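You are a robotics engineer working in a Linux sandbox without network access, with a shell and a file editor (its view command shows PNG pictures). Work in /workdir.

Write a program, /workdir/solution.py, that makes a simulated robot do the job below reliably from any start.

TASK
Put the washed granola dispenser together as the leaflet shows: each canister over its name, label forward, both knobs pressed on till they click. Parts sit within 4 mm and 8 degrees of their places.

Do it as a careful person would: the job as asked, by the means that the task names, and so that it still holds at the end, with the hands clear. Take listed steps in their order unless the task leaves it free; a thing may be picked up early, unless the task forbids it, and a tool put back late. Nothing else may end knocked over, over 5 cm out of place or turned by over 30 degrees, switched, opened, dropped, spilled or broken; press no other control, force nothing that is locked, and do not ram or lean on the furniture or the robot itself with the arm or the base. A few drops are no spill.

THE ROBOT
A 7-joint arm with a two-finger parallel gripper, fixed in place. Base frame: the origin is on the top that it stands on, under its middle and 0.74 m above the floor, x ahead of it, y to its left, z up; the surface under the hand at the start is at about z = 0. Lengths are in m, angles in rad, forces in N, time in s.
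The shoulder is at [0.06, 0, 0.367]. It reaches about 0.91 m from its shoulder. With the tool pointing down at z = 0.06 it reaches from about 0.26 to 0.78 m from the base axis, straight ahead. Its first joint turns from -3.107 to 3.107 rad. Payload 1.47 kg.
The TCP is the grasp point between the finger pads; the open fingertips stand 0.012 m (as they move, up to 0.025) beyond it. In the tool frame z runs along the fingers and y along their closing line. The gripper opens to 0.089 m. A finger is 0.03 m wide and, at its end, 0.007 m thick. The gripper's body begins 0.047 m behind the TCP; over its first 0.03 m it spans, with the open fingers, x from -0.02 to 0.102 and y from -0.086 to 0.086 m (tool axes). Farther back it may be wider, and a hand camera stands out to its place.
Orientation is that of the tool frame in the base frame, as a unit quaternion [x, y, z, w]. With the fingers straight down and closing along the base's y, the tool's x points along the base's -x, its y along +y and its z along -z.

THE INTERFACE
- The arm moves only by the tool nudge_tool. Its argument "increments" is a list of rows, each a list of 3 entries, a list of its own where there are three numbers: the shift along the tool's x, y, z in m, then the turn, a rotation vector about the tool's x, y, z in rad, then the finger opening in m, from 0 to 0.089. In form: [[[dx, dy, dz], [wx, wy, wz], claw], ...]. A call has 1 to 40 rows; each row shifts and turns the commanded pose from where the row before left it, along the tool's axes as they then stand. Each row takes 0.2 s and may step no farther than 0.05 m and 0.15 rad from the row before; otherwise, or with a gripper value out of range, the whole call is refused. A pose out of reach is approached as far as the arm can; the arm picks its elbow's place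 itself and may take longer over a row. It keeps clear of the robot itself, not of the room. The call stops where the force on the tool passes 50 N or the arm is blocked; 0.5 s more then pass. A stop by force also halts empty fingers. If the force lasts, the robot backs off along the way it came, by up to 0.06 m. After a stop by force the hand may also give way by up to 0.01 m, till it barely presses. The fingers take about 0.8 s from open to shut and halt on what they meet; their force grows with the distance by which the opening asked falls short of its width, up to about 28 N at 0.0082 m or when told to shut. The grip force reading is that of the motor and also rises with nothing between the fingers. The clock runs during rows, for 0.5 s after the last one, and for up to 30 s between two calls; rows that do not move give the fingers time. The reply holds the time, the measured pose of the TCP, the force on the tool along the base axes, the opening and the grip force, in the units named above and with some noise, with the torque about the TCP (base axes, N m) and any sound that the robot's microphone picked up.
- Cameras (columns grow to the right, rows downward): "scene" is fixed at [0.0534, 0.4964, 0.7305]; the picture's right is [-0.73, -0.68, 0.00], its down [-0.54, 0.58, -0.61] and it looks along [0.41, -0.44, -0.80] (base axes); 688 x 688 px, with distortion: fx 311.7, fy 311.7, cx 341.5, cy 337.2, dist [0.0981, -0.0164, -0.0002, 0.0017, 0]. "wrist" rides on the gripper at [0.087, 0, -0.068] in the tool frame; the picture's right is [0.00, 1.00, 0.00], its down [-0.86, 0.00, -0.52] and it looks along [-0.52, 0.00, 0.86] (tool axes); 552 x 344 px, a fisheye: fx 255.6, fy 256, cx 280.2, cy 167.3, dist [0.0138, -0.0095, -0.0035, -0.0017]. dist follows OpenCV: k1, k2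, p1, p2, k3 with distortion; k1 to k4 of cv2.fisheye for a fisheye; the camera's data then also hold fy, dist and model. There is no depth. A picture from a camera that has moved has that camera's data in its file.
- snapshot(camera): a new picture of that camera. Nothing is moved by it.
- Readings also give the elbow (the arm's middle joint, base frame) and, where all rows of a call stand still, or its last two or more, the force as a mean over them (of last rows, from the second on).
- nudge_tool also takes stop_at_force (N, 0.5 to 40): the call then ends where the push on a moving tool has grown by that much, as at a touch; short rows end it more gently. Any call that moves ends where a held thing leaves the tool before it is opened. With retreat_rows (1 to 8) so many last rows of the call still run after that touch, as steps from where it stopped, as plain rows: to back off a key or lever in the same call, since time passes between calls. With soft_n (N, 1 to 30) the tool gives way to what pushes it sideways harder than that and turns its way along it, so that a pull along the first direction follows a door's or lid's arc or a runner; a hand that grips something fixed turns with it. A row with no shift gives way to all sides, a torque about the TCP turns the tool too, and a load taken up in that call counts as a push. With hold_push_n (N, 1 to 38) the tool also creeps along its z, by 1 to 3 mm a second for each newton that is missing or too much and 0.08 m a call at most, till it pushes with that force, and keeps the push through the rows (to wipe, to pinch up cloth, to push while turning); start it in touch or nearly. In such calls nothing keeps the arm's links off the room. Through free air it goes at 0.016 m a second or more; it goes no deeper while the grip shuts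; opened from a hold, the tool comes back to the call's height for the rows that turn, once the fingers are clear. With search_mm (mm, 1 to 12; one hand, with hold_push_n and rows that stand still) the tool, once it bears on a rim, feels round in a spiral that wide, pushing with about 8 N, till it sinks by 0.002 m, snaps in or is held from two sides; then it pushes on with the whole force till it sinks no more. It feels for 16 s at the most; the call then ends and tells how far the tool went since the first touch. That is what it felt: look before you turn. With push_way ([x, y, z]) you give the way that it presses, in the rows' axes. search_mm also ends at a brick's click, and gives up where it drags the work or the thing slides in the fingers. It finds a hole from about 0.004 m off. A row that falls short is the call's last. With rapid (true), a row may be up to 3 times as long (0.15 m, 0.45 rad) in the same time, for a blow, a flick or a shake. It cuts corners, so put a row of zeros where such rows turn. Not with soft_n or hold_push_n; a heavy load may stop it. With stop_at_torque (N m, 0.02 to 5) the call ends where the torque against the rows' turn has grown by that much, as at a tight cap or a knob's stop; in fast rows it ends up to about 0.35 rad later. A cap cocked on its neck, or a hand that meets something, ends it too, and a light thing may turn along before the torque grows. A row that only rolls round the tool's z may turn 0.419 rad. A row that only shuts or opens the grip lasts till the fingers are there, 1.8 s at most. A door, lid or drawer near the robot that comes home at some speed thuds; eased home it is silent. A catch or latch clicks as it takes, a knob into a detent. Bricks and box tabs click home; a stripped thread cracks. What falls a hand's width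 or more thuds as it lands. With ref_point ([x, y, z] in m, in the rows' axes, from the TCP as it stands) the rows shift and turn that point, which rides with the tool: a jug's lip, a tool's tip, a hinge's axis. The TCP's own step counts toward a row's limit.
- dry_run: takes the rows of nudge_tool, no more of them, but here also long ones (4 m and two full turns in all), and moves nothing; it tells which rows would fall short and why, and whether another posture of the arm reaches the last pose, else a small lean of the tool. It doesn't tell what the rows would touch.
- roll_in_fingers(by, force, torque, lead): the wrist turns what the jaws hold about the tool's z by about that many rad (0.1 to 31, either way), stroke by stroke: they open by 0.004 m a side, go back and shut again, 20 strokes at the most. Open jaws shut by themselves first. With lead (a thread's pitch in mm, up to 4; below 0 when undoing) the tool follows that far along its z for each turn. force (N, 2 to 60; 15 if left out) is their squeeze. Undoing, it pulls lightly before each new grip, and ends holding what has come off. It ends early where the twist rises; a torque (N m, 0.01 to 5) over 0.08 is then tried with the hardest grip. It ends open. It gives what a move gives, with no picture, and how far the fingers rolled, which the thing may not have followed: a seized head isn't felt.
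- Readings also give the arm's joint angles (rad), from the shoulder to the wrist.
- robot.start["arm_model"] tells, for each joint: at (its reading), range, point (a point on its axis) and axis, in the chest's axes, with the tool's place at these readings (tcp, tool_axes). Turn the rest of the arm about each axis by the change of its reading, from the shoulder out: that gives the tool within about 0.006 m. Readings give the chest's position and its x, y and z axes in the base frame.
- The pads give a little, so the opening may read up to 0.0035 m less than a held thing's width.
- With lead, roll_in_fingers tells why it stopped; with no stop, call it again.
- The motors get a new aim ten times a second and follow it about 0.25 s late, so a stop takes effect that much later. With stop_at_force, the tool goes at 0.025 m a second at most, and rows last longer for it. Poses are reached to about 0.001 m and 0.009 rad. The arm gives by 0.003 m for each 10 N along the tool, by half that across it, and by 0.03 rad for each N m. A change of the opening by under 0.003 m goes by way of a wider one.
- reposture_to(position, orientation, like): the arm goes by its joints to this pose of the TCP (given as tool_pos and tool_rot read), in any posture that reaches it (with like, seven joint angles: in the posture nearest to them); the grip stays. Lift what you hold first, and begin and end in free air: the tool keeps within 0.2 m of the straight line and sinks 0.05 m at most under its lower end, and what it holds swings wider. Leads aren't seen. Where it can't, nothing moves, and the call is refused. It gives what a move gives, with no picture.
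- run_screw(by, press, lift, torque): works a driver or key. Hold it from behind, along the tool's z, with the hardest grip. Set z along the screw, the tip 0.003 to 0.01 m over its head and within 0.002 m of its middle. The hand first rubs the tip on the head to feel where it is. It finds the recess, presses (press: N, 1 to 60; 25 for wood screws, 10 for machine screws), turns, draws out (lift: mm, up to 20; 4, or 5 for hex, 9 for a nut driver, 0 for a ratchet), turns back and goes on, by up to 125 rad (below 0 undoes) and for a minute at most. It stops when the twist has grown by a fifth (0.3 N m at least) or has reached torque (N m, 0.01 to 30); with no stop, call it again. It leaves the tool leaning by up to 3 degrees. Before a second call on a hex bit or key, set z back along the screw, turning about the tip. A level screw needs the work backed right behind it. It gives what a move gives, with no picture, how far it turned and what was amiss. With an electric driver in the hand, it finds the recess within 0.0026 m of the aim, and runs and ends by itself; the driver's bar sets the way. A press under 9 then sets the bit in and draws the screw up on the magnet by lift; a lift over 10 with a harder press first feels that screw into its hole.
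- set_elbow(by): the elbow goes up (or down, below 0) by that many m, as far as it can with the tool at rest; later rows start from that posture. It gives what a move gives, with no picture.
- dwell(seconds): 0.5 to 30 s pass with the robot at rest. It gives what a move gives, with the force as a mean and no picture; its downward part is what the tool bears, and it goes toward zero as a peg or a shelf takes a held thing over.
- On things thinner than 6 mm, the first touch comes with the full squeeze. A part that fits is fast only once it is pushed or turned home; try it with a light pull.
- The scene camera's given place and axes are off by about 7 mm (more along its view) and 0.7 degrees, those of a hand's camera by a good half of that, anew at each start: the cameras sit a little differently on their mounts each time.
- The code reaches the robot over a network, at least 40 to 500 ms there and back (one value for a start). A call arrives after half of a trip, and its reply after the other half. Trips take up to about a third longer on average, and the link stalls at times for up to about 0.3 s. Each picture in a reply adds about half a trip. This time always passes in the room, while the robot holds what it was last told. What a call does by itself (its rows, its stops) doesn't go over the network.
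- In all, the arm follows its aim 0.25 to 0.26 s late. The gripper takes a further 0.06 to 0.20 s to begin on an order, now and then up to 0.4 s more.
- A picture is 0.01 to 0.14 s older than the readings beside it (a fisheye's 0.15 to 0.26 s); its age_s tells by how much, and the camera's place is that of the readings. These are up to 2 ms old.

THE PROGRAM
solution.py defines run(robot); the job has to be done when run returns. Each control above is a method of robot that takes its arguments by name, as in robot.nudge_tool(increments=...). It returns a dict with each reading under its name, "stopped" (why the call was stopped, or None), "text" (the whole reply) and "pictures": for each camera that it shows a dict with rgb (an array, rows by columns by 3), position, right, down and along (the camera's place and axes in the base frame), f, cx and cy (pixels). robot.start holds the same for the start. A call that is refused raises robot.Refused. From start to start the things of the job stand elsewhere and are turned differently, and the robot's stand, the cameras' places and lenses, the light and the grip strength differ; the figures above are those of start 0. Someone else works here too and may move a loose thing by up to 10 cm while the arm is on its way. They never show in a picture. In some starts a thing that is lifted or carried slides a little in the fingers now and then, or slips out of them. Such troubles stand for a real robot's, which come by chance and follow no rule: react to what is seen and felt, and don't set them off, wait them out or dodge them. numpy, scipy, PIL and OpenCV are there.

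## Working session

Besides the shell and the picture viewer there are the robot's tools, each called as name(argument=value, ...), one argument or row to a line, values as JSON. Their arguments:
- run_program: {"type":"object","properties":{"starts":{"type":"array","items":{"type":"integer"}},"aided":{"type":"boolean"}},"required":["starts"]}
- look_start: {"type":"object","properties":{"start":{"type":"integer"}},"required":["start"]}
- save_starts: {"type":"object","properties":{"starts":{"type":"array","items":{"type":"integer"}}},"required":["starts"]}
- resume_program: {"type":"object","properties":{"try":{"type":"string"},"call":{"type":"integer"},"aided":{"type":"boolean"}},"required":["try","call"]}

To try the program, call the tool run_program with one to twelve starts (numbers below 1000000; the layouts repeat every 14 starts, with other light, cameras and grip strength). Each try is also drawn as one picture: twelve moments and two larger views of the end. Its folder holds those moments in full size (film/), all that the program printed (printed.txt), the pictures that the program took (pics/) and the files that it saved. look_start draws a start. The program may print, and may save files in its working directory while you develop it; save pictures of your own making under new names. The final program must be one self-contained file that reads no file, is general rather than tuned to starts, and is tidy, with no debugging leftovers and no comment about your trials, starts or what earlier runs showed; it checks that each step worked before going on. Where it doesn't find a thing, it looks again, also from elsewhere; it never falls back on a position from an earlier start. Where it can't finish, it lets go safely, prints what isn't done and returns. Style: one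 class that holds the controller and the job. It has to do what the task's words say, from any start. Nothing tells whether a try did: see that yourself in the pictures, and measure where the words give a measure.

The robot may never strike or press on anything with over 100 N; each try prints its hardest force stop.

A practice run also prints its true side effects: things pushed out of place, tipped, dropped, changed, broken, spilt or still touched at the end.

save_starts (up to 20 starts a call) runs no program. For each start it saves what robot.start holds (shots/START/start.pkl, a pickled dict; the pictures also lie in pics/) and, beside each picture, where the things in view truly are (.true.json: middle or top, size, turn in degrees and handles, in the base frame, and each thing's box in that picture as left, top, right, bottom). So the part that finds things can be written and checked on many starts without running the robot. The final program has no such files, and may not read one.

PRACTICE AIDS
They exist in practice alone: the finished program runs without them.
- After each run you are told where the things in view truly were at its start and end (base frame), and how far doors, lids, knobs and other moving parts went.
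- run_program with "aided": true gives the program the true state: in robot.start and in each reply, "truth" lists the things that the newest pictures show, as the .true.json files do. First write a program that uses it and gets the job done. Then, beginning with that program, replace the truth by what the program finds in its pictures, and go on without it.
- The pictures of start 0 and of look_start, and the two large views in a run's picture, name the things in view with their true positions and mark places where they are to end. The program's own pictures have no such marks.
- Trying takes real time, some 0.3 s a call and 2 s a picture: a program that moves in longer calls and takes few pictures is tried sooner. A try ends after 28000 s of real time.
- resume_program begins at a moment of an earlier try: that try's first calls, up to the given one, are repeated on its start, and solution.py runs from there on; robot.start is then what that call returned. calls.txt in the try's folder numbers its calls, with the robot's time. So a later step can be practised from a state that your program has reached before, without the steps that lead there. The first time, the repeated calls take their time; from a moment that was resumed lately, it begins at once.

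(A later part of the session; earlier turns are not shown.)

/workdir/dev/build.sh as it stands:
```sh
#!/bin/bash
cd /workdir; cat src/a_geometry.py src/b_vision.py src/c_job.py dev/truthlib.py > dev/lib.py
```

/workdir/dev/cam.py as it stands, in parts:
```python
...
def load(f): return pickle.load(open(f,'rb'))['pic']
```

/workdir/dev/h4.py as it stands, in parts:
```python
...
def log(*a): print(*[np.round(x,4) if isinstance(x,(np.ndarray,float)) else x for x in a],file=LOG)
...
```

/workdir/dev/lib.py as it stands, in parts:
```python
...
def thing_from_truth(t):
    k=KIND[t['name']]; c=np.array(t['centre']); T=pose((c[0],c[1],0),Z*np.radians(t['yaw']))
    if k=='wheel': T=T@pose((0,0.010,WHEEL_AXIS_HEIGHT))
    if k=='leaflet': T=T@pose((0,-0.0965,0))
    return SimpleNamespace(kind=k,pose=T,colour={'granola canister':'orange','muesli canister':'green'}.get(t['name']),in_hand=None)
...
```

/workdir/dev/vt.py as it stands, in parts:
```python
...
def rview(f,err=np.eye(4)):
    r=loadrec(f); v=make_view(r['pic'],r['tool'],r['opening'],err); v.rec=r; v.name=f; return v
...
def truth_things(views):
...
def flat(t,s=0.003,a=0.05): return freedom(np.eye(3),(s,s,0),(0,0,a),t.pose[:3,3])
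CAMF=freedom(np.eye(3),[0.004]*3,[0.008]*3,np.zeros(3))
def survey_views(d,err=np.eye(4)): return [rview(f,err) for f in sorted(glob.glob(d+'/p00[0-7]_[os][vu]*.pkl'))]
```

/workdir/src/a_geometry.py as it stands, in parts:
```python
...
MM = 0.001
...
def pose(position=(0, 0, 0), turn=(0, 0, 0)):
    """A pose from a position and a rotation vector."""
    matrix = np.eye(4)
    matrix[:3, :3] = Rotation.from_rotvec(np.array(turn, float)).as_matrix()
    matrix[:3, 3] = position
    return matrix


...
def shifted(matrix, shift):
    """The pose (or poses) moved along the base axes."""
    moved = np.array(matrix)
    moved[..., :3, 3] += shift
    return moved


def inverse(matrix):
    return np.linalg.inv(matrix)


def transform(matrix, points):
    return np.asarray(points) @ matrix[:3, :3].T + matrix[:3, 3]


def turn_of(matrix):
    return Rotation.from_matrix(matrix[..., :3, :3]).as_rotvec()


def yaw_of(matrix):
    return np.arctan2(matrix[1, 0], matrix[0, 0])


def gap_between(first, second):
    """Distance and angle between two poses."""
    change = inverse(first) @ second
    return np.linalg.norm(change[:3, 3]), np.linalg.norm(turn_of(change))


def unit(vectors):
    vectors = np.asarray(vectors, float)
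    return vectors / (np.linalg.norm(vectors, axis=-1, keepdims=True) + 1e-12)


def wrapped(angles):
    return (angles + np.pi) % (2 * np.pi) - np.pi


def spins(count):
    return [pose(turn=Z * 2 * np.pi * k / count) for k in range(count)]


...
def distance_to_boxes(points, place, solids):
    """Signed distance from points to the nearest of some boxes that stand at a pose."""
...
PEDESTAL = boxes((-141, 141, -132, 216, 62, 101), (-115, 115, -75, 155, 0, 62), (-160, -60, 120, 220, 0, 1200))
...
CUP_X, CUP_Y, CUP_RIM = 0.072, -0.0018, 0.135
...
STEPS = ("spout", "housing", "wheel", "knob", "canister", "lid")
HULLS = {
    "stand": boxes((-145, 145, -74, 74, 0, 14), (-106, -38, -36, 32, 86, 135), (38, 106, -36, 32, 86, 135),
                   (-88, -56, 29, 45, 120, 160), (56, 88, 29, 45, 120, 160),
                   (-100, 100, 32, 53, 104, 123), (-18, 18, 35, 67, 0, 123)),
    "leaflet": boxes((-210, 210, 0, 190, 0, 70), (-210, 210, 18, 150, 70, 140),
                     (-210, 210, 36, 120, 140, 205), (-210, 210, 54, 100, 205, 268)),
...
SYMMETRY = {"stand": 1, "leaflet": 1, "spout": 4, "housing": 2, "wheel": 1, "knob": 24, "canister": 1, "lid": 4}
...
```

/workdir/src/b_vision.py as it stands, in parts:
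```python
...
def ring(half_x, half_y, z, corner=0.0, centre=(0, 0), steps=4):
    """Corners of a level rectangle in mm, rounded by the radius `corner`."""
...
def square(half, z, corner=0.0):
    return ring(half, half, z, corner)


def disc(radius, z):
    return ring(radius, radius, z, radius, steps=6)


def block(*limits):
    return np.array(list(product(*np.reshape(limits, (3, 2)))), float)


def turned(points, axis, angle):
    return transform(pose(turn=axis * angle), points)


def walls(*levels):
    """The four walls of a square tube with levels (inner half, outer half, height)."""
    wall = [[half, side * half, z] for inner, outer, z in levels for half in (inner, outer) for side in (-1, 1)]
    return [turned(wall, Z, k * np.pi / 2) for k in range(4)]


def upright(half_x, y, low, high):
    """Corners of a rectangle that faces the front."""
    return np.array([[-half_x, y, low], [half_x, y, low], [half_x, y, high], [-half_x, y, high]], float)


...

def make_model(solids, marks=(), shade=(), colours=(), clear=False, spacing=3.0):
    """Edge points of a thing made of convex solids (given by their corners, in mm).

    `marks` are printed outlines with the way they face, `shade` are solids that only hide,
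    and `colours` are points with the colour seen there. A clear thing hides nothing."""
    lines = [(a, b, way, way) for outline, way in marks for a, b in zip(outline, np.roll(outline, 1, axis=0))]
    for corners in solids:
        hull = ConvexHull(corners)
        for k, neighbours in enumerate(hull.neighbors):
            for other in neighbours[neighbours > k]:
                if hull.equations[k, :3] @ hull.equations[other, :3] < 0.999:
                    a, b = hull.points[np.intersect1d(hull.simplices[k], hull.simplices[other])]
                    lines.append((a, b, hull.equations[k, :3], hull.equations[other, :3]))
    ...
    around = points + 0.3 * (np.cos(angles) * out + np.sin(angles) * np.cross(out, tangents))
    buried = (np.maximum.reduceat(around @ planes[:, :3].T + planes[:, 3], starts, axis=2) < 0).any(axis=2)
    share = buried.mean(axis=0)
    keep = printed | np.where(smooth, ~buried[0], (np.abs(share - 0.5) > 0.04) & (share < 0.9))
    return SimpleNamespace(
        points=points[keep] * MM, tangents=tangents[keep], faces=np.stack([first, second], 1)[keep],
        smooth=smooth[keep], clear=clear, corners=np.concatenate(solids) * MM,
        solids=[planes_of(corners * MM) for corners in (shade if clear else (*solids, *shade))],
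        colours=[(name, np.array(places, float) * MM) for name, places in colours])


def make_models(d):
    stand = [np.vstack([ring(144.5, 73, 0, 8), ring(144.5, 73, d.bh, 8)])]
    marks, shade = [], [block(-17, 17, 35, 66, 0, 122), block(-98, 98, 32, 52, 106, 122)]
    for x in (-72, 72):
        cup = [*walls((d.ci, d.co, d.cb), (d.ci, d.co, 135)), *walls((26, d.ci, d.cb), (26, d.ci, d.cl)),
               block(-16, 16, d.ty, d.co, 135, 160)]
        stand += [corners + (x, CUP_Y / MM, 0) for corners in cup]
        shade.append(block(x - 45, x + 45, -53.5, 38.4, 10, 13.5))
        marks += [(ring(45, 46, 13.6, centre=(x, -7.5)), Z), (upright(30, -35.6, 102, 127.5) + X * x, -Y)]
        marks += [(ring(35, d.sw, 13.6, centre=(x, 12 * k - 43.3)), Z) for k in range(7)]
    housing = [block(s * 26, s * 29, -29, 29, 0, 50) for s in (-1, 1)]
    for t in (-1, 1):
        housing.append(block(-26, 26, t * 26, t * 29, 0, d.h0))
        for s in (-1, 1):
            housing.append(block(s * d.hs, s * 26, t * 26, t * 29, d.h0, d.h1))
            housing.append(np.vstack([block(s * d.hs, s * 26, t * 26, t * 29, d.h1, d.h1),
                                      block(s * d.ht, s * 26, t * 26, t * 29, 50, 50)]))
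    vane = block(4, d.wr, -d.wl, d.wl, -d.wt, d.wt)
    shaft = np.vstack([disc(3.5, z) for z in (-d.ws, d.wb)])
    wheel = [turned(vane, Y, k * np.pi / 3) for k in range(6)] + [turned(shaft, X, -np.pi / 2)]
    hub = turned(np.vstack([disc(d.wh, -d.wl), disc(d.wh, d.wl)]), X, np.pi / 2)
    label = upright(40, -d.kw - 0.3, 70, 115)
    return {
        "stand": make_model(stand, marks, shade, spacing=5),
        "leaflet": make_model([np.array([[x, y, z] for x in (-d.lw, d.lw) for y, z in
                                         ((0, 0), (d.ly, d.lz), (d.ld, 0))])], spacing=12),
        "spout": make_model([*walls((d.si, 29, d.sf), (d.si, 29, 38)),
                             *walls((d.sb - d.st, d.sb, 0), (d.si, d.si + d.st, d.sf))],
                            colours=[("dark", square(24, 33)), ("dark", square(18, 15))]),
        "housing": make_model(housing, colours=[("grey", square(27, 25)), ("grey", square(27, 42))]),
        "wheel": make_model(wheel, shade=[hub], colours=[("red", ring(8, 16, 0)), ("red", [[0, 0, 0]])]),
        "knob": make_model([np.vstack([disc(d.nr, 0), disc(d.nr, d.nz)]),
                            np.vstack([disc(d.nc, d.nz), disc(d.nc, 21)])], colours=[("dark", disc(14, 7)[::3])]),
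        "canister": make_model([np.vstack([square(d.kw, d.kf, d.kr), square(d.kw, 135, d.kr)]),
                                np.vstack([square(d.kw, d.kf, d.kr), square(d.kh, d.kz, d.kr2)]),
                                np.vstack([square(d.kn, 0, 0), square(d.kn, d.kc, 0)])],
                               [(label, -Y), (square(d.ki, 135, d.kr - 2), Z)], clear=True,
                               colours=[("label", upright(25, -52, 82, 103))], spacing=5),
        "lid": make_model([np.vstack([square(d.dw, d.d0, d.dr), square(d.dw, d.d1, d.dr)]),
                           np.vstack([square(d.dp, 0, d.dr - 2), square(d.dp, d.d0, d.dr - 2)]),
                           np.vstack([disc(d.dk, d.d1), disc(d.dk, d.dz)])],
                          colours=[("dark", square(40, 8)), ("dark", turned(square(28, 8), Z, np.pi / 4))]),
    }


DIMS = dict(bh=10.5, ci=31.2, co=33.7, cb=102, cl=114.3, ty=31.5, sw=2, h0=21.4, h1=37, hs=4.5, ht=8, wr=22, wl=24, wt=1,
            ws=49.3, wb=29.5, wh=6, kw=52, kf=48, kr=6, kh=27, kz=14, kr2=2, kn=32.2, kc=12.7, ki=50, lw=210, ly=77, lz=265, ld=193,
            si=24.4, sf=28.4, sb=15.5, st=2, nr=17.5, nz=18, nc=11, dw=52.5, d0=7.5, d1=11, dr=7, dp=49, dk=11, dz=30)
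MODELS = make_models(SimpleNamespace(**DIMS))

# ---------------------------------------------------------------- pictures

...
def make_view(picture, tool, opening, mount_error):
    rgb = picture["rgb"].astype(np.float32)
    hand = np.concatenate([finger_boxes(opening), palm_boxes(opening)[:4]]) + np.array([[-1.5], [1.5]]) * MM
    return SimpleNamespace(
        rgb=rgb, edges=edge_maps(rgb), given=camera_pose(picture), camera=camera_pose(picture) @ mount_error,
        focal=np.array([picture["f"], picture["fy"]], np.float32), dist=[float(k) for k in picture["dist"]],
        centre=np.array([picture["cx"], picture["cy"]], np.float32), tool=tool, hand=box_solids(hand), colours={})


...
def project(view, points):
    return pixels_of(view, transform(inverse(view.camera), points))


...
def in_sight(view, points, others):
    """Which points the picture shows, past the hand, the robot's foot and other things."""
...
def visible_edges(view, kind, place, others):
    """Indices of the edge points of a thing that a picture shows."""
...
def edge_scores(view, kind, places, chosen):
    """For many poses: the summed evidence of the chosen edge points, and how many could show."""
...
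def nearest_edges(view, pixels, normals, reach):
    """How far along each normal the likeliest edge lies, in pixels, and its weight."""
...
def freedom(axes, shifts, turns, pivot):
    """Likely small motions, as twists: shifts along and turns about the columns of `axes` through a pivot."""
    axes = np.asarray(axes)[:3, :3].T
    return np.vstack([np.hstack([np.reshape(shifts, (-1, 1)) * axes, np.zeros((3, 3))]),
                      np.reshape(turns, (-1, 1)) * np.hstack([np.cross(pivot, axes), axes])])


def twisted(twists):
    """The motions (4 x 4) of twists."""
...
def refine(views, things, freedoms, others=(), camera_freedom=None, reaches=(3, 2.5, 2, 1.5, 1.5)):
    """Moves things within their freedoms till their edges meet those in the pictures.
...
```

View /workdir/v/a.png

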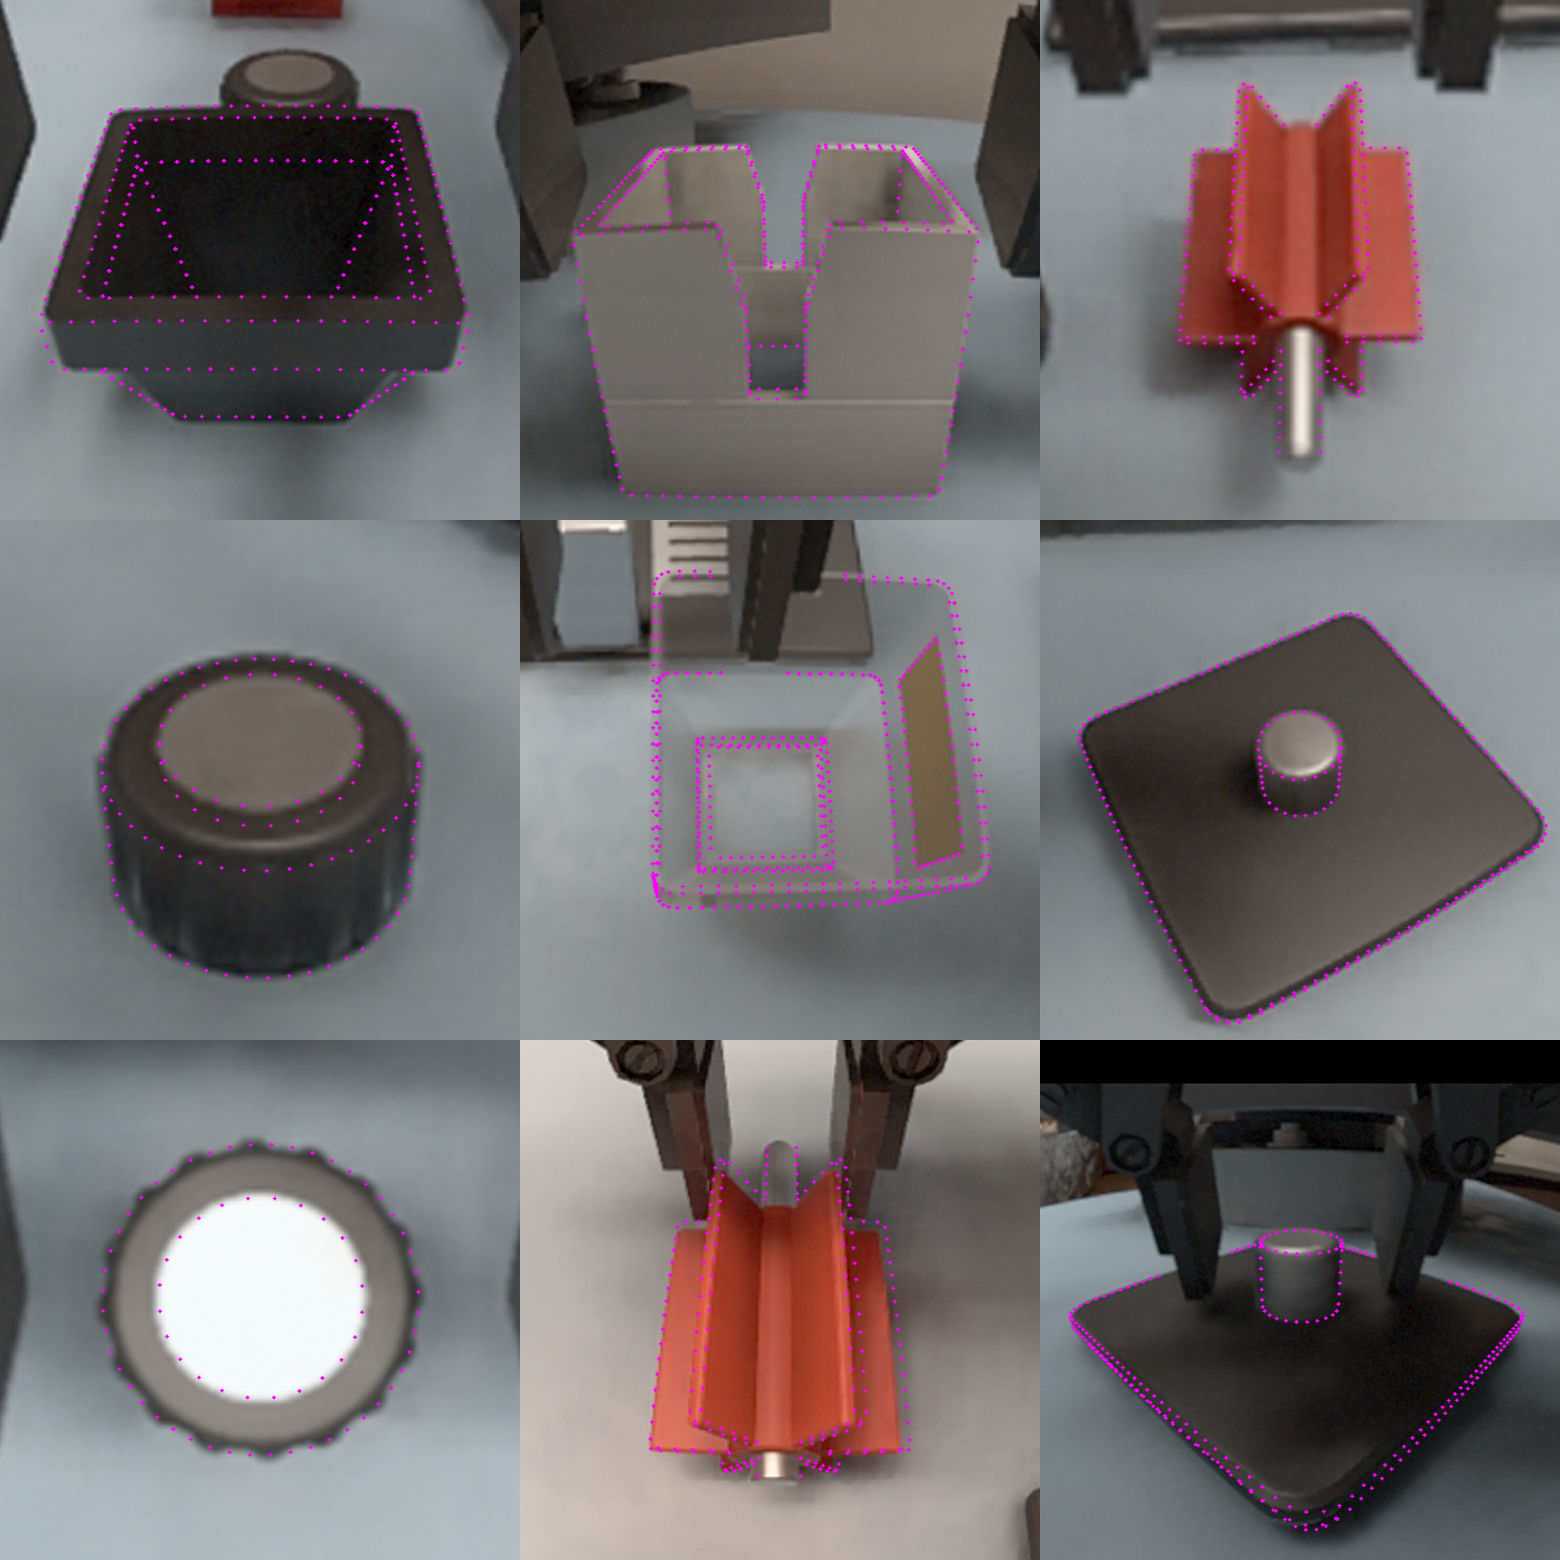

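```bash
cd /workdir; export OMP_NUM_THREADS=1 OPENBLAS_NUM_THREADS=1; python - <<'E'
s=open('src/b_vision.py').read()
s=s.replace('''def walls(*levels):
    """The four walls of a square tube with levels (inner half, outer half, height)."""
    wall = [[half, side * half, z] for inner, outer, z in levels for half in (inner, outer) for side in (-1, 1)]
    return [turned(wall, Z, k * np.pi / 2) for k in range(4)]''','''def walls(*levels, corner=0.0):
    """The four walls of a square tube with levels (inner half, outer half, height)."""
    points = np.vstack([outline for inner, outer, z in levels
                        for outline in (square(inner, z), square(outer, z, corner))])
    wall = points[points[:, 0] > np.abs(points[:, 1]) - 1e-6]
    return [turned(wall, Z, k * np.pi / 2) for k in range(4)]''')
s=s.replace("walls((d.si, 29, d.sf), (d.si, 29, 38))","walls((d.si, d.so, d.sf), (d.si, d.so, d.sz), corner=3)").replace("(d.si, d.si + d.st, d.sf))]","(d.si, d.s2, d.sf), corner=2)]").replace("(d.sb - d.st, d.sb, 0)","(d.st, d.sb, 0)").replace("st=2,","st=13, so=29, sz=38, s2=26,")
s=s.replace('''np.vstack([disc(d.nr, 0), disc(d.nr, d.nz)]),
                            np.vstack([disc(d.nc, d.nz), disc(d.nc, 21)])], colours''','''np.vstack([disc(d.nr, d.n0), disc(d.nr, d.nz)])], [(disc(d.nc, d.n1), Z)], colours''').replace("nz=18,","nz=20, n0=0.3, n1=21,")
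s=s.replace("square(d.kw, d.kf, d.kr), square(d.kw, 135, d.kr)","square(d.kw, d.kf, d.kr), square(d.kw, d.kt, d.kr)").replace("square(d.ki, 135,","square(d.ki, d.kt,").replace("ki=50,","ki=50, kt=135, l0=70, l1=115, lh=40, ky=52.3,").replace("upright(40, -d.kw - 0.3, 70, 115)","upright(d.lh, -d.ky, d.l0, d.l1)")
s=s.replace("ring(144.5, 73, 0, 8), ring(144.5, 73, d.bh, 8)","ring(d.bx, d.by, d.b0, 8), ring(d.bx, d.by, d.bh, 8)").replace("bh=10.5,","bh=10.5, bx=144.5, by=73, b0=1, gz=13.6, gy=-7.5, gw=45, gd=46, sy=-43.3, sl=35, ct=135, cy=-1.8, tz=160, qy=-35.6, q0=102, q1=127.5, hz=50, ho=29, hi=26,")
s=s.replace("ring(45, 46, 13.6, centre=(x, -7.5))","ring(d.gw, d.gd, d.gz, centre=(x, d.gy))").replace("ring(35, d.sw, 13.6, centre=(x, 12 * k - 43.3))","ring(d.sl, d.sw, d.gz, centre=(x, 12 * k + d.sy))").replace("upright(30, -35.6, 102, 127.5)","upright(30, d.qy, d.q0, d.q1)").replace("38.4, 10, 13.5","38.4, 10, 13")
s=s.replace("(d.ci, d.co, 135)), *walls","(d.ci, d.co, d.ct)), *walls").replace("d.co, 135, 160)","d.co, d.ct, d.tz)").replace("(x, CUP_Y / MM, 0)","(x, d.cy, 0)")
a=s.index("    housing = [block"); b=s.index("    vane = ")
s=s[:a]+s[a:b].replace("26","d.hi").replace("29","d.ho").replace("50","d.hz")+s[b:]
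open('src/b_vision.py','w').write(s)
E
dev/build.sh; cat > dev/dims.py <<'E'
from vt import *
from scipy.spatial import cKDTree
import json
lib.edge_maps=lambda rgb:None
HE=pickle.load(open('he.pkl','rb'))
D=dict(DIMS); names=[k for k in D if k not in ('lw','ly','lz','ld','wh','kr2','ws','wb','cy')]
def fields(D):
    M=make_models(SimpleNamespace(**D)); F={k:np.zeros((len(m.points),len(names),3)) for k,m in M.items()}
    key=lambda m:np.hstack([m.points*1000,4*(m.faces.sum(1)),4*np.abs(m.tangents)])
    for j,n in enumerate(names):
        M2=make_models(SimpleNamespace(**{**D,n:D[n]+0.05}))
        for k,m in M.items():
            m2=M2[k]
            if m2.points.shape==m.points.shape and np.allclose(m2.points,m.points): continue
            i=cKDTree(key(m2)).query(key(m))[1]; d=m2.points[i]-m.points; t=m2.tangents[i]; d-=(d*t).sum(1)[:,None]*t; d/=0.05
            d[np.linalg.norm(d,axis=1)>0.0025]=0; F[k][:,j]=d
    return M,F
runs=[]
for d in ['/workdir/runs/012_start%d'%i for i in (21,22,23,24,25,31,32)]:
    fs=sorted(glob.glob(d+'/p*pick_*')+glob.glob(d+'/p*near_*')+glob.glob(d+'/p*done_spout*')+glob.glob(d+'/p00[2-7]_sur*'))
    fs=[f for f in fs if 'lid' not in f or d[-2:] in ('22','24','25','32')]
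    V=[rview(f,HE[d]) for f in fs]; th=[]
    for v in V:
        v.things=[]; v.rgb=v.rgb
        v.others=[SimpleNamespace(kind=k,pose=p) for k,p,c in v.rec['things'] if p[2,3]>0.05]
        for t in v.rec['truth']:
            n=thing_from_truth(t)
            if n.kind=='leaflet' or (n.kind!='stand' and (t['foot_top_z'][0]>0.002 or t['tilt'] not in (0,90))): continue
            o=[o for o in th if o.kind==n.kind and gap_between(o.pose,n.pose)[0]<0.0008]
            if not o: th.append(n); o=[n]
            v.things.append(o[0])
    runs.append((d,V,th))
for it,reach in enumerate((3,2.5,2,2,1.5,1.5)):
    M,F=fields(D); lib.MODELS.update(M); H=np.eye(len(names))*1.; g=np.zeros(len(names)); keep=[]
    for d,V,th in runs:
        n=3*len(th)+7; A=np.eye(n+len(names)); A[n:,n:]=0; b=np.zeros(len(A)); res=[]
        for v in V:
            for t in v.things:
                k=[i for i,o in enumerate(th) if o is t][0]; dist=np.linalg.norm(t.pose[:3,3]-v.camera[:3,3])
                if dist>0.3 and not('surv' in v.name and t.kind=='stand' or dist<0.42 and t.kind=='stand'): continue
                i=visible_edges(v,t.kind,t.pose,[o for o in v.things+v.others if o is not t]); m=M[t.kind]
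                if len(i)<10: continue
                P=transform(t.pose,m.points[i]); px=project(v,P)[0]; S=np.stack([project(v,P+1e-5*a)[0]-px for a in np.eye(3)],2)/1e-5
                al=(S@(m.tangents[i]@t.pose[:3,:3].T)[...,None])[...,0]; nr=unit(al[:,::-1]*(1,-1)); off,w=nearest_edges(v,px,nr,reach); pull=(nr[:,None]@S)[:,0]
                J=np.zeros((len(i),len(A))); J[:,3*k:3*k+3]=np.hstack([pull,np.cross(P,pull)])@flat(t)[[0,1,5]].T
                pc=pull@v.camera[:3,:3]; Pc=transform(inverse(v.camera),P); J[:,n-7:n-1]=-np.hstack([pc,np.cross(Pc,pc)])@CAMF.T
                J[:,n-1]=((px-v.centre)*nr).sum(1)*0.01
                J[:,n:]=(F[t.kind][i]@(pull@t.pose[:3,:3])[...,None])[...,0]
                w=w/(1+(off/(0.35*reach))**2); A+=J.T*w@J; b+=J.T@(w*off); res.append(off[w>0.2])
        iA=np.linalg.inv(A[:n,:n]); H+=A[n:,n:]-A[n:,:n]@iA@A[:n,n:]; g+=b[n:]-A[n:,:n]@iA@b[:n]; keep.append((iA,A[:n,n:],b[:n],np.median(np.abs(np.concatenate(res)))))
    dd=np.linalg.solve(H+20*np.eye(len(g)),g)*1.3
    for j,n in enumerate(names): D[n]=round(D[n]+float(dd[j]),2)
    for (d,V,th),(iA,B,b,med) in zip(runs,keep):
        x=1.3*iA@(b-B@dd/1.3)
        for k,t in enumerate(th): t.pose=twisted(x[3*k:3*k+3]@flat(t)[[0,1,5]])@t.pose
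        e=twisted(x[-7:-1]@CAMF)
        for v in V: v.camera=v.camera@e; v.focal=v.focal*(1+0.01*x[-1])
        e=inverse(V[0].given)@V[0].camera
        if it==5: print(d[-2:],e[:3,3]*1000,turn_of(e)*1000,'survey only',HE[d][:3,3]*1000,'f',round(float(V[0].focal[0]/V[0].rec['pic']['f']),4),round(med,3))
    print(it,np.abs(dd).max(),flush=True)
print(D); json.dump(D,open('dims.json','w'))
E
cd dev; time python dims.py
```

```text
0 1.0012822371345727
1 0.5108084038075575
2 0.3574524687519003
3 0.35371572366640186
4 0.20142089826598608
21 [-0.21 -0.15  7.14] [-4.88  3.99  1.11] survey only [0.27 0.78 6.64] f 0.9997 0.234
22 [ 1.95 -4.13  4.8 ] [0.79 2.96 0.91] survey only [ 3.34 -3.74  4.24] f 1.0004 0.249
23 [ 0.08 -3.37 -4.05] [-1.3   2.76  1.71] survey only [ 1.26 -2.89 -4.22] f 1.0001 0.25
24 [-0.22 -2.08 -0.47] [1.19 3.2  5.28] survey only [ 1.26 -0.72 -0.43] f 1.0014 0.263
25 [-0.27 -1.14  4.75] [ 0.06  9.71 -0.15] survey only [-0.53 -0.02  4.3 ] f 1.0 0.251
31 [-1.55 -1.94 -2.02] [-5.31 -3.16 -0.4 ] survey only [-0.47 -2.   -2.24] f 1.0002 0.26
32 [-3.88 -4.   -0.24] [-1.88 11.54  2.34] survey only [-3.08 -3.49 -0.22] f 1.0002 0.227
5 0.1707247476188513
{'bh': 10.9, 'bx': 144.27, 'by': 72.85, 'b0': 0.65, 'gz': 13.34, 'gy': -7.64, 'gw': 45.13, 'gd': 46.18, 'sy': -43.56, 'sl': 35.98, 'ct': 134.76, 'cy': -1.8, 'tz': 158.64, 'qy': -35.6, 'q0': 101.8, 'q1': 127.36, 'hz': 50.13, 'ho': 28.92, 'hi': 26.15, 'ci': 31.16, 'co': 33.31, 'cb': 101.31, 'cl': 113.77, 'ty': 31.21, 'sw': 2.02, 'h0': 21.04, 'h1': 37.64, 'hs': 4.58, 'ht': 7.96, 'wr': 21.88, 'wl': 23.85, 'wt': 0.77, 'ws': 49.3, 'wb': 29.5, 'wh': 6, 'kw': 51.74, 'kf': 48.64, 'kr': 7.2, 'kh': 26.04, 'kz': 12.43, 'kr2': 2, 'kn': 31.85, 'kc': 12.59, 'ki': 49.59, 'kt': 135.35, 'l0': 70.2, 'l1': 115.14, 'lh': 39.91, 'ky':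 52.28, 'lw': 210, 'ly': 77, 'lz': 265, 'ld': 193, 'si': 24.36, 'sf': 28.5, 'sb': 16.27, 'st': 14.73, 'so': 28.84, 'sz': 38.51, 's2': 24.75, 'nr': 17.33, 'nz': 19.7, 'n0': 0.84, 'n1': 21.6, 'nc': 11.21, 'dw': 52.85, 'd0': 7.53, 'd1': 10.4, 'dr': 8.77, 'dp': 48.37, 'dk': 11.1, 'dz': 30.35}
real	5m54.132s
user	2m56.202s
sys	2m29.711s
```

```bash
cd /workdir; python - <<'E'
s=open('src/b_vision.py').read()
a=s.index("def make_models(d):"); b=s.index("# ---------------------------------------------------------------- pictures")
s=s[:a]+'''def prism(*outlines):
    return np.vstack(outlines)


def stand_model():
    solids = [prism(ring(144.3, 72.9, 0.6, 8), ring(144.3, 72.9, 10.9, 8))]
    marks, shade = [], [block(-17, 17, 35, 66, 0, 122), block(-98, 98, 32, 52, 106, 122)]
    for x in (-CUP_X / MM, CUP_X / MM):
        cup = [*walls((31.2, 33.3, 101.3), (31.2, 33.3, 134.8)), *walls((26, 31.2, 101.3), (26, 31.2, 113.8)),
               block(-16, 16, 31.2, 33.3, 134.8, 158.6)]
        solids += [corners + (x, CUP_Y / MM, 0) for corners in cup]
        shade.append(block(x - 45, x + 45, -53.5, 38.4, 10, 13))
        marks += [(ring(45.1, 46.2, 13.3, centre=(x, -7.6)), Z), (upright(30, -35.6, 101.8, 127.4) + X * x, -Y)]
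        marks += [(ring(36, 2, 13.3, centre=(x, 12 * k - 43.6)), Z) for k in range(7)]
    return make_model(solids, marks, shade, spacing=5)


def housing_model():
    inner, outer, top = 26.15, 28.9, 50.1
    solids = [block(side * inner, side * outer, -outer, outer, 0, top) for side in (-1, 1)]
    for wall in ((inner, outer), (-inner, -outer)):
        solids.append(block(-inner, inner, *wall, 0, 21))
        for side in (-1, 1):
            solids.append(block(side * 4.6, side * inner, *wall, 21, 37.6))
            solids.append(prism(block(side * 4.6, side * inner, *wall, 37.6, 37.6),
                                block(side * 8, side * inner, *wall, top, top)))
    return make_model(solids)


def wheel_model():
    vanes = [turned(block(4, 21.9, -23.9, 23.9, -0.8, 0.8), Y, k * np.pi / 3) for k in range(6)]
    shaft, hub = (turned(prism(disc(radius, front), disc(radius, back)), X, -np.pi / 2)
                  for radius, front, back in ((3.5, -49.3, 29.5), (6, -23.9, 23.9)))
    return make_model([*vanes, shaft], shade=[hub], colour=("red", ring(8, 16, 0)))


MODELS = {
    "stand": stand_model(),
    "leaflet": make_model([np.array([[x, y, z] for x in (-210, 210) for y, z in ((0, 0), (77, 265), (193, 0))])],
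                          spacing=12),
    "spout": make_model([*walls((24.4, 28.85, 28.5), (24.4, 28.85, 38.4), corner=3),
                         *walls((14.4, 16.3, 0), (24.4, 25.4, 28.5), corner=1)]),
    "housing": housing_model(),
    "wheel": wheel_model(),
    "knob": make_model([prism(disc(17.3, 0.8), disc(17.3, 19.7))], [(disc(11.2, 21.6), Z)]),
    "canister": make_model([prism(square(51.75, 48.6, 7), square(51.75, 135.3, 7)),
                            prism(square(51.75, 48.6, 7), square(26, 12.4, 2)),
                            prism(square(31.85, 0), square(31.85, 12.6))],
                           [(upright(40, -52.3, 70.2, 115.1), -Y), (square(49.6, 135.3, 5), Z)],
                           colour=("label", upright(28, -52, 78, 107)), clear=True, spacing=5),
    "lid": make_model([prism(square(52.85, 7.5, 8.8), square(52.85, 10.4, 8.8)),
                       prism(square(48.4, 0, 6.8), square(48.4, 7.5, 6.8)), prism(disc(11.1, 10.4), disc(11.1, 30.4))]),
}


def middle_of(kind):
    return np.zeros(3) if kind == "wheel" else Z * MODELS[kind].corners[:, 2].max() / 2


def resting(kind, *turns):
    """A pose in which a part lies on the table, its middle over the origin; turns are in degrees."""
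    place = np.eye(4)
    for axis, degrees in turns:
        place = pose(turn=axis * np.radians(degrees)) @ place
    low = transform(place, MODELS[kind].corners)[:, 2].min()
    return shifted(place, -transform(place, middle_of(kind)) * (1, 1, 0) - Z * low * (bool(turns) or kind == "wheel"))


# The ways in which each part can lie: the upright one first.
RESTS = {kind: [resting(kind)] + [resting(kind, *turns) for turns in others] for kind, others in {
    "stand": [], "leaflet": [], "wheel": [],
    "spout": [[(X, 66.2)], [(X, 180)]],
    "housing": [[(X, 90)], [(Y, 90)], [(X, 180)]],
    "knob": [[(X, 90)], [(X, 180)]],
    "canister": [[(Z, 90 * k), (X, 90)] for k in range(4)] + [[(X, 180)]],
    "lid": [[(X, 154.4)], [(Z, 45), (X, 161.5)], [(X, 180)]]}.items()}


'''+s[b:]
s=s.replace("colours=(), clear=False","colour=None, clear=False").replace("and `colours` are points with the colour seen there.","and `colour` names a colour and points that show it.")
s=s.replace("colours=[(name, np.array(places, float) * MM) for name, places in colours])","colour=colour, order=np.argsort(np.random.default_rng(0).random(keep.sum()) + 0.1 * smooth[keep]))")
s=s.replace(", colours={})",")")
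s+='''

def colours_at(views, points, others):
    """Mean log colour (red, green, blue) at points, over the pictures that show them, near ones first."""
    total, weight = np.zeros(3), 1e-9
    for view in views:
        seen = points[in_sight(view, points, others)]
        if len(seen):
            pixels = project(view, seen)[0]
            column, row = np.rint(pixels).astype(int).T
            area = cv2.contourArea(cv2.convexHull(pixels.astype(np.float32)))
            total, weight = total + area * np.log(view.rgb[row, column] + 10).mean(axis=0), weight + area
    return total / weight


def tint(views, thing, others):
    """How clearly, from 0 to 1, a thing shows the colour that it should."""
    name, points = MODELS[thing.kind].colour
    red, green, blue = colours_at(views, transform(thing.pose, points * MM), others)
    return float(np.clip((red - green - 0.2) / 0.3 if name == "red" else (green - blue) / 0.2, 0, 1))


def best_places(views, kind, places, sight, stages):
    """Sifts poses by their edges in stages of (edge points used, poses kept).

    `sight` tells for each picture which of the poses it shows. Gives the indices kept, best first."""
    kept, first = np.arange(len(places)), 0
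    evidence, shown = np.zeros(len(places)), np.zeros(len(places))
    for count, keep in stages:
        chosen = MODELS[kind].order[first:count]
        for view, visible in zip(views, sight):
            batch = kept[visible[kept]]
            for part in np.array_split(batch, len(batch) * len(chosen) // 30000 + 1):
                found, tried = edge_scores(view, kind, places[part], chosen)
                evidence[part] += found
                shown[part] += tried
        kept, first = kept[np.argsort(-evidence[kept] / (shown[kept] + 0.25 * count))[:keep]], count
    return kept


def on_table(place, shift=0.004, turn=0.08, lift=0.0, tilt=0.0):
    return freedom(np.eye(3), (shift, shift, lift), (tilt, tilt, turn), place[:3, 3])


def find(views, kind, cells, step, others, rests=None, tries=6):
    """The likeliest things of a kind that lie over the given table points, best first."""
    model, rests = MODELS[kind], rests or RESTS[kind][:1]
    radius = np.linalg.norm(model.points - middle_of(kind), axis=1).mean()
    turns = []
    for rest in rests:
        period = 2 * np.pi / (SYMMETRY[kind] if abs(rest[2, 2]) > 0.999 else 1)
        count = int(period * radius / (1.2 * step)) + 1
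        turns += [pose(turn=Z * period * k / count) @ rest for k in range(count)]
    places = shifted(np.tile(np.array(turns, np.float32), (len(cells), 1, 1, 1)), cells[:, None]).reshape(-1, 4, 4)
    sight = [np.repeat(in_sight(view, cells + Z * (0.015 + middle_of(kind)[2]), others), len(turns)) for view in views]
    kept = best_places(views, kind, places, sight, ((24, len(places) // 12 + 500), (100, 1500), (500, 400)))
    found, left = [], places[kept].astype(float)
    while len(left) and len(found) < tries:
        middles = left[:, :3, :3] @ middle_of(kind) + left[:, :3, 3]
        found.append(best_variant(views, kind, left[0], others))
        left = left[np.linalg.norm(middles - middles[0], axis=1) > max(0.4 * radius, 0.012)]
    return sorted(found, key=lambda thing: -thing.score)


def best_variant(views, kind, place, others):
    """Fits a thing from a rough pose, in each of the turns in which it looks nearly the same."""
    variants = []
    for spin in spins(LOOK_ALIKE.get(kind, 1))[:LOOK_ALIKE.get(kind, 1) // SYMMETRY[kind] or 1]:
        thing = new_thing(kind, place @ spin)
        loose = 0.0 if abs(place[2, 2]) > 0.999 else 1.0
        refine(views, [thing], [on_table(place, lift=0.001 * loose, tilt=0.03 * loose)], others, reaches=(4, 3, 2, 1.5))
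        if MODELS[kind].colour:
            thing.score *= 0.5 + 0.5 * tint(views, thing, others)
        variants.append(thing)
    return max(variants, key=lambda thing: thing.score)


LOOK_ALIKE = {"stand": 2, "housing": 4, "wheel": 2, "canister": 4}


def new_thing(kind, place):
    return SimpleNamespace(kind=kind, pose=place, score=0.0, seen=0, in_hand=None, redness=0.0)


def table_grid(place, half_x, half_y, step):
    """Points on the table round a pose."""
    xs, ys = (np.arange(-half, half + step / 2, step) for half in (half_x, half_y))
    grid = np.stack(np.meshgrid(xs, ys, [0.0]), axis=-1).reshape(-1, 3)
    return transform(pose(place[:3, 3] * (1, 1, 0), Z * yaw_of(place)), grid)
'''
open('src/b_vision.py','w').write(s)
E
sed -i '1i import os; os.environ["OMP_NUM_THREADS"]=os.environ["OPENBLAS_NUM_THREADS"]="1"' dev/vt.py; dev/build.sh; cat > dev/t.py <<'E'
from vt import *
HE=pickle.load(open('he.pkl','rb'))
def free_cells(cells,things,margin):
    d=distance_to_boxes(cells+Z*0.07,np.eye(4),PEDESTAL)+0.04
    for t in things: d=np.minimum(d,distance_to_boxes(cells+Z*0.008,t.pose,HULLS[t.kind]))
    return cells[d>margin]
for d in sorted(HE)[int(sys.argv[1])::2]:
    V=survey_views(d,HE[d]); th=truth_things(V); st=[t for t in th if t.kind=='stand']; fixed=[t for t in th if t.kind in('stand','leaflet')]
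    cells=free_cells(table_grid(st[0].pose@pose((0.03,0.0,0)),0.55,0.32,0.006),fixed,0.012); out=d[-2:]; t0=time.time()
    for kind in STEPS:
        F=find(V,kind,cells,0.006,fixed); out+=' |'+kind[:3]
        for f in F[:4]:
            n=min(th,key=lambda t:np.linalg.norm(t.pose[:3,3]-f.pose[:3,3])); e=np.linalg.norm(n.pose[:3,3]-f.pose[:3,3]); per=2*np.pi/SYMMETRY[kind]
            a=abs(wrapped((yaw_of(n.pose)-yaw_of(f.pose))*SYMMETRY[kind]))/SYMMETRY[kind]
            out+=' %02d'%(100*f.score)+('' if n.kind==kind and e<0.004 and (a<0.06 or kind=='knob') else ('?' if n.kind==kind and e<0.01 else n.kind[0].upper() if e<0.06 else 'x'))
    print(out,round(time.time()-t0),flush=True)
E
cd dev; (python t.py 0 > o0.txt 2>&1 & python t.py 1 > o1.txt 2>&1; wait); cat o0.txt o1.txt
```

```text
14 |spo 65 61 51H 51H |hou 74 74 49H 45S |whe 76 74 42W 25S |kno 83 80 50S 48S |can 62 56 23C 16C |lid 86 80 42C 35C 81
16 |spo 59 57 46H 45H |hou 63 62 37S 37H |whe 76 74 41W 38W |kno 81 76 45S 41W |can 56 48 26C 16H |lid 83 77 50x 41H 70
18 |spo 69 57 52H 51? |hou 73 73 52S 49S |whe 79 77 56? 26S |kno 84 84 57S 51? |can 57 39 26C |lid 85 84 47L 34W 72
20 |spo 61 60 45H 45H |hou 69 65 44S 39S |whe 76 72 44W 23H |kno 79 74 48S 47? |can 56 53 33H |lid 82 78 61? 56? 66
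22 |spo 59 53 44H 43H |hou 67 62 40S 39S |whe 73 72 48W 38W |kno 78 77 51 45W |can 60 52 23C 20x |lid 84 80 64 32W 74
24 |spo 59 58 48H 47H |hou 73 71 44H 42S |whe 77 73 22H 22H |kno 81 79 44S 44S |can 57 53 30H 20H |lid 83 81 31H 29H 65
26 |spo 48 44 39H 37H |hou 55 55 36H 35S |whe 69 64 48W 20H |kno 73 71 41W 38S |can 54 47 |lid 72 68 41x 37L 58
31 |spo 68 62 51H 49H |hou 76 72 46S 45S |whe 80 77 45W 43W |kno 84 82 48S 46S |can 62 58 32C 24H |lid 86 83 42L 36C 73
15 |spo 62 61 43S 43H |hou 73 68 45H 39S |whe 77 77 57W 43W |kno 80 77 43W 41S |can 60 50 19x 19L |lid 82 79 42L 37L 66
17 |spo 65 60 48H 46H |hou 76 69 44S 44S |whe 78 78 49W 43W |kno 83 81 49S 45S |can 61 57 23C 18H |lid 86 80 42L 37C 74
19 |spo 57 57 44H 43H |hou 67 67 39S 39S |whe 72 72 53W 38W |kno 77 75 46W 44S |can 53 48 20H 14C |lid 83 79 54? 52? 74
21 |spo 62 55 45H 44H |hou 64 63 41S 41S |whe 76 72 42W 39W |kno 80 78 44S 40S |can 59 51 25C |lid 82 72 37L 34L 75
23 |spo 53 44 43H 40H |hou 63 63 37H 33S |whe 74 72 38W 35W |kno 79 75 43W 39W |can 48 46 26x 14K |lid 84 70 47L 44L 70
25 |spo 47 47 43H 38H |hou 64 61 40H 40S |whe 70 69 51? 37W |kno 77 74 45W 45S |can 54 45 20x 17H |lid 82 68 38L 34H 63
27 |spo 45 42 39H 38H |hou 54 52 33S 31S |whe 75 73 37W 19H |kno 72 65 39? 36S |can 46 41 18x 13C |lid 80 78 42x 37L 61
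32 |spo 67 53? 50? 49H |hou 72 71 51S 46S |whe 78 77 59? 43W |kno 85 83 51S 50S |can 63 56 31C 17C |lid 84 81 44L 34W 67
```

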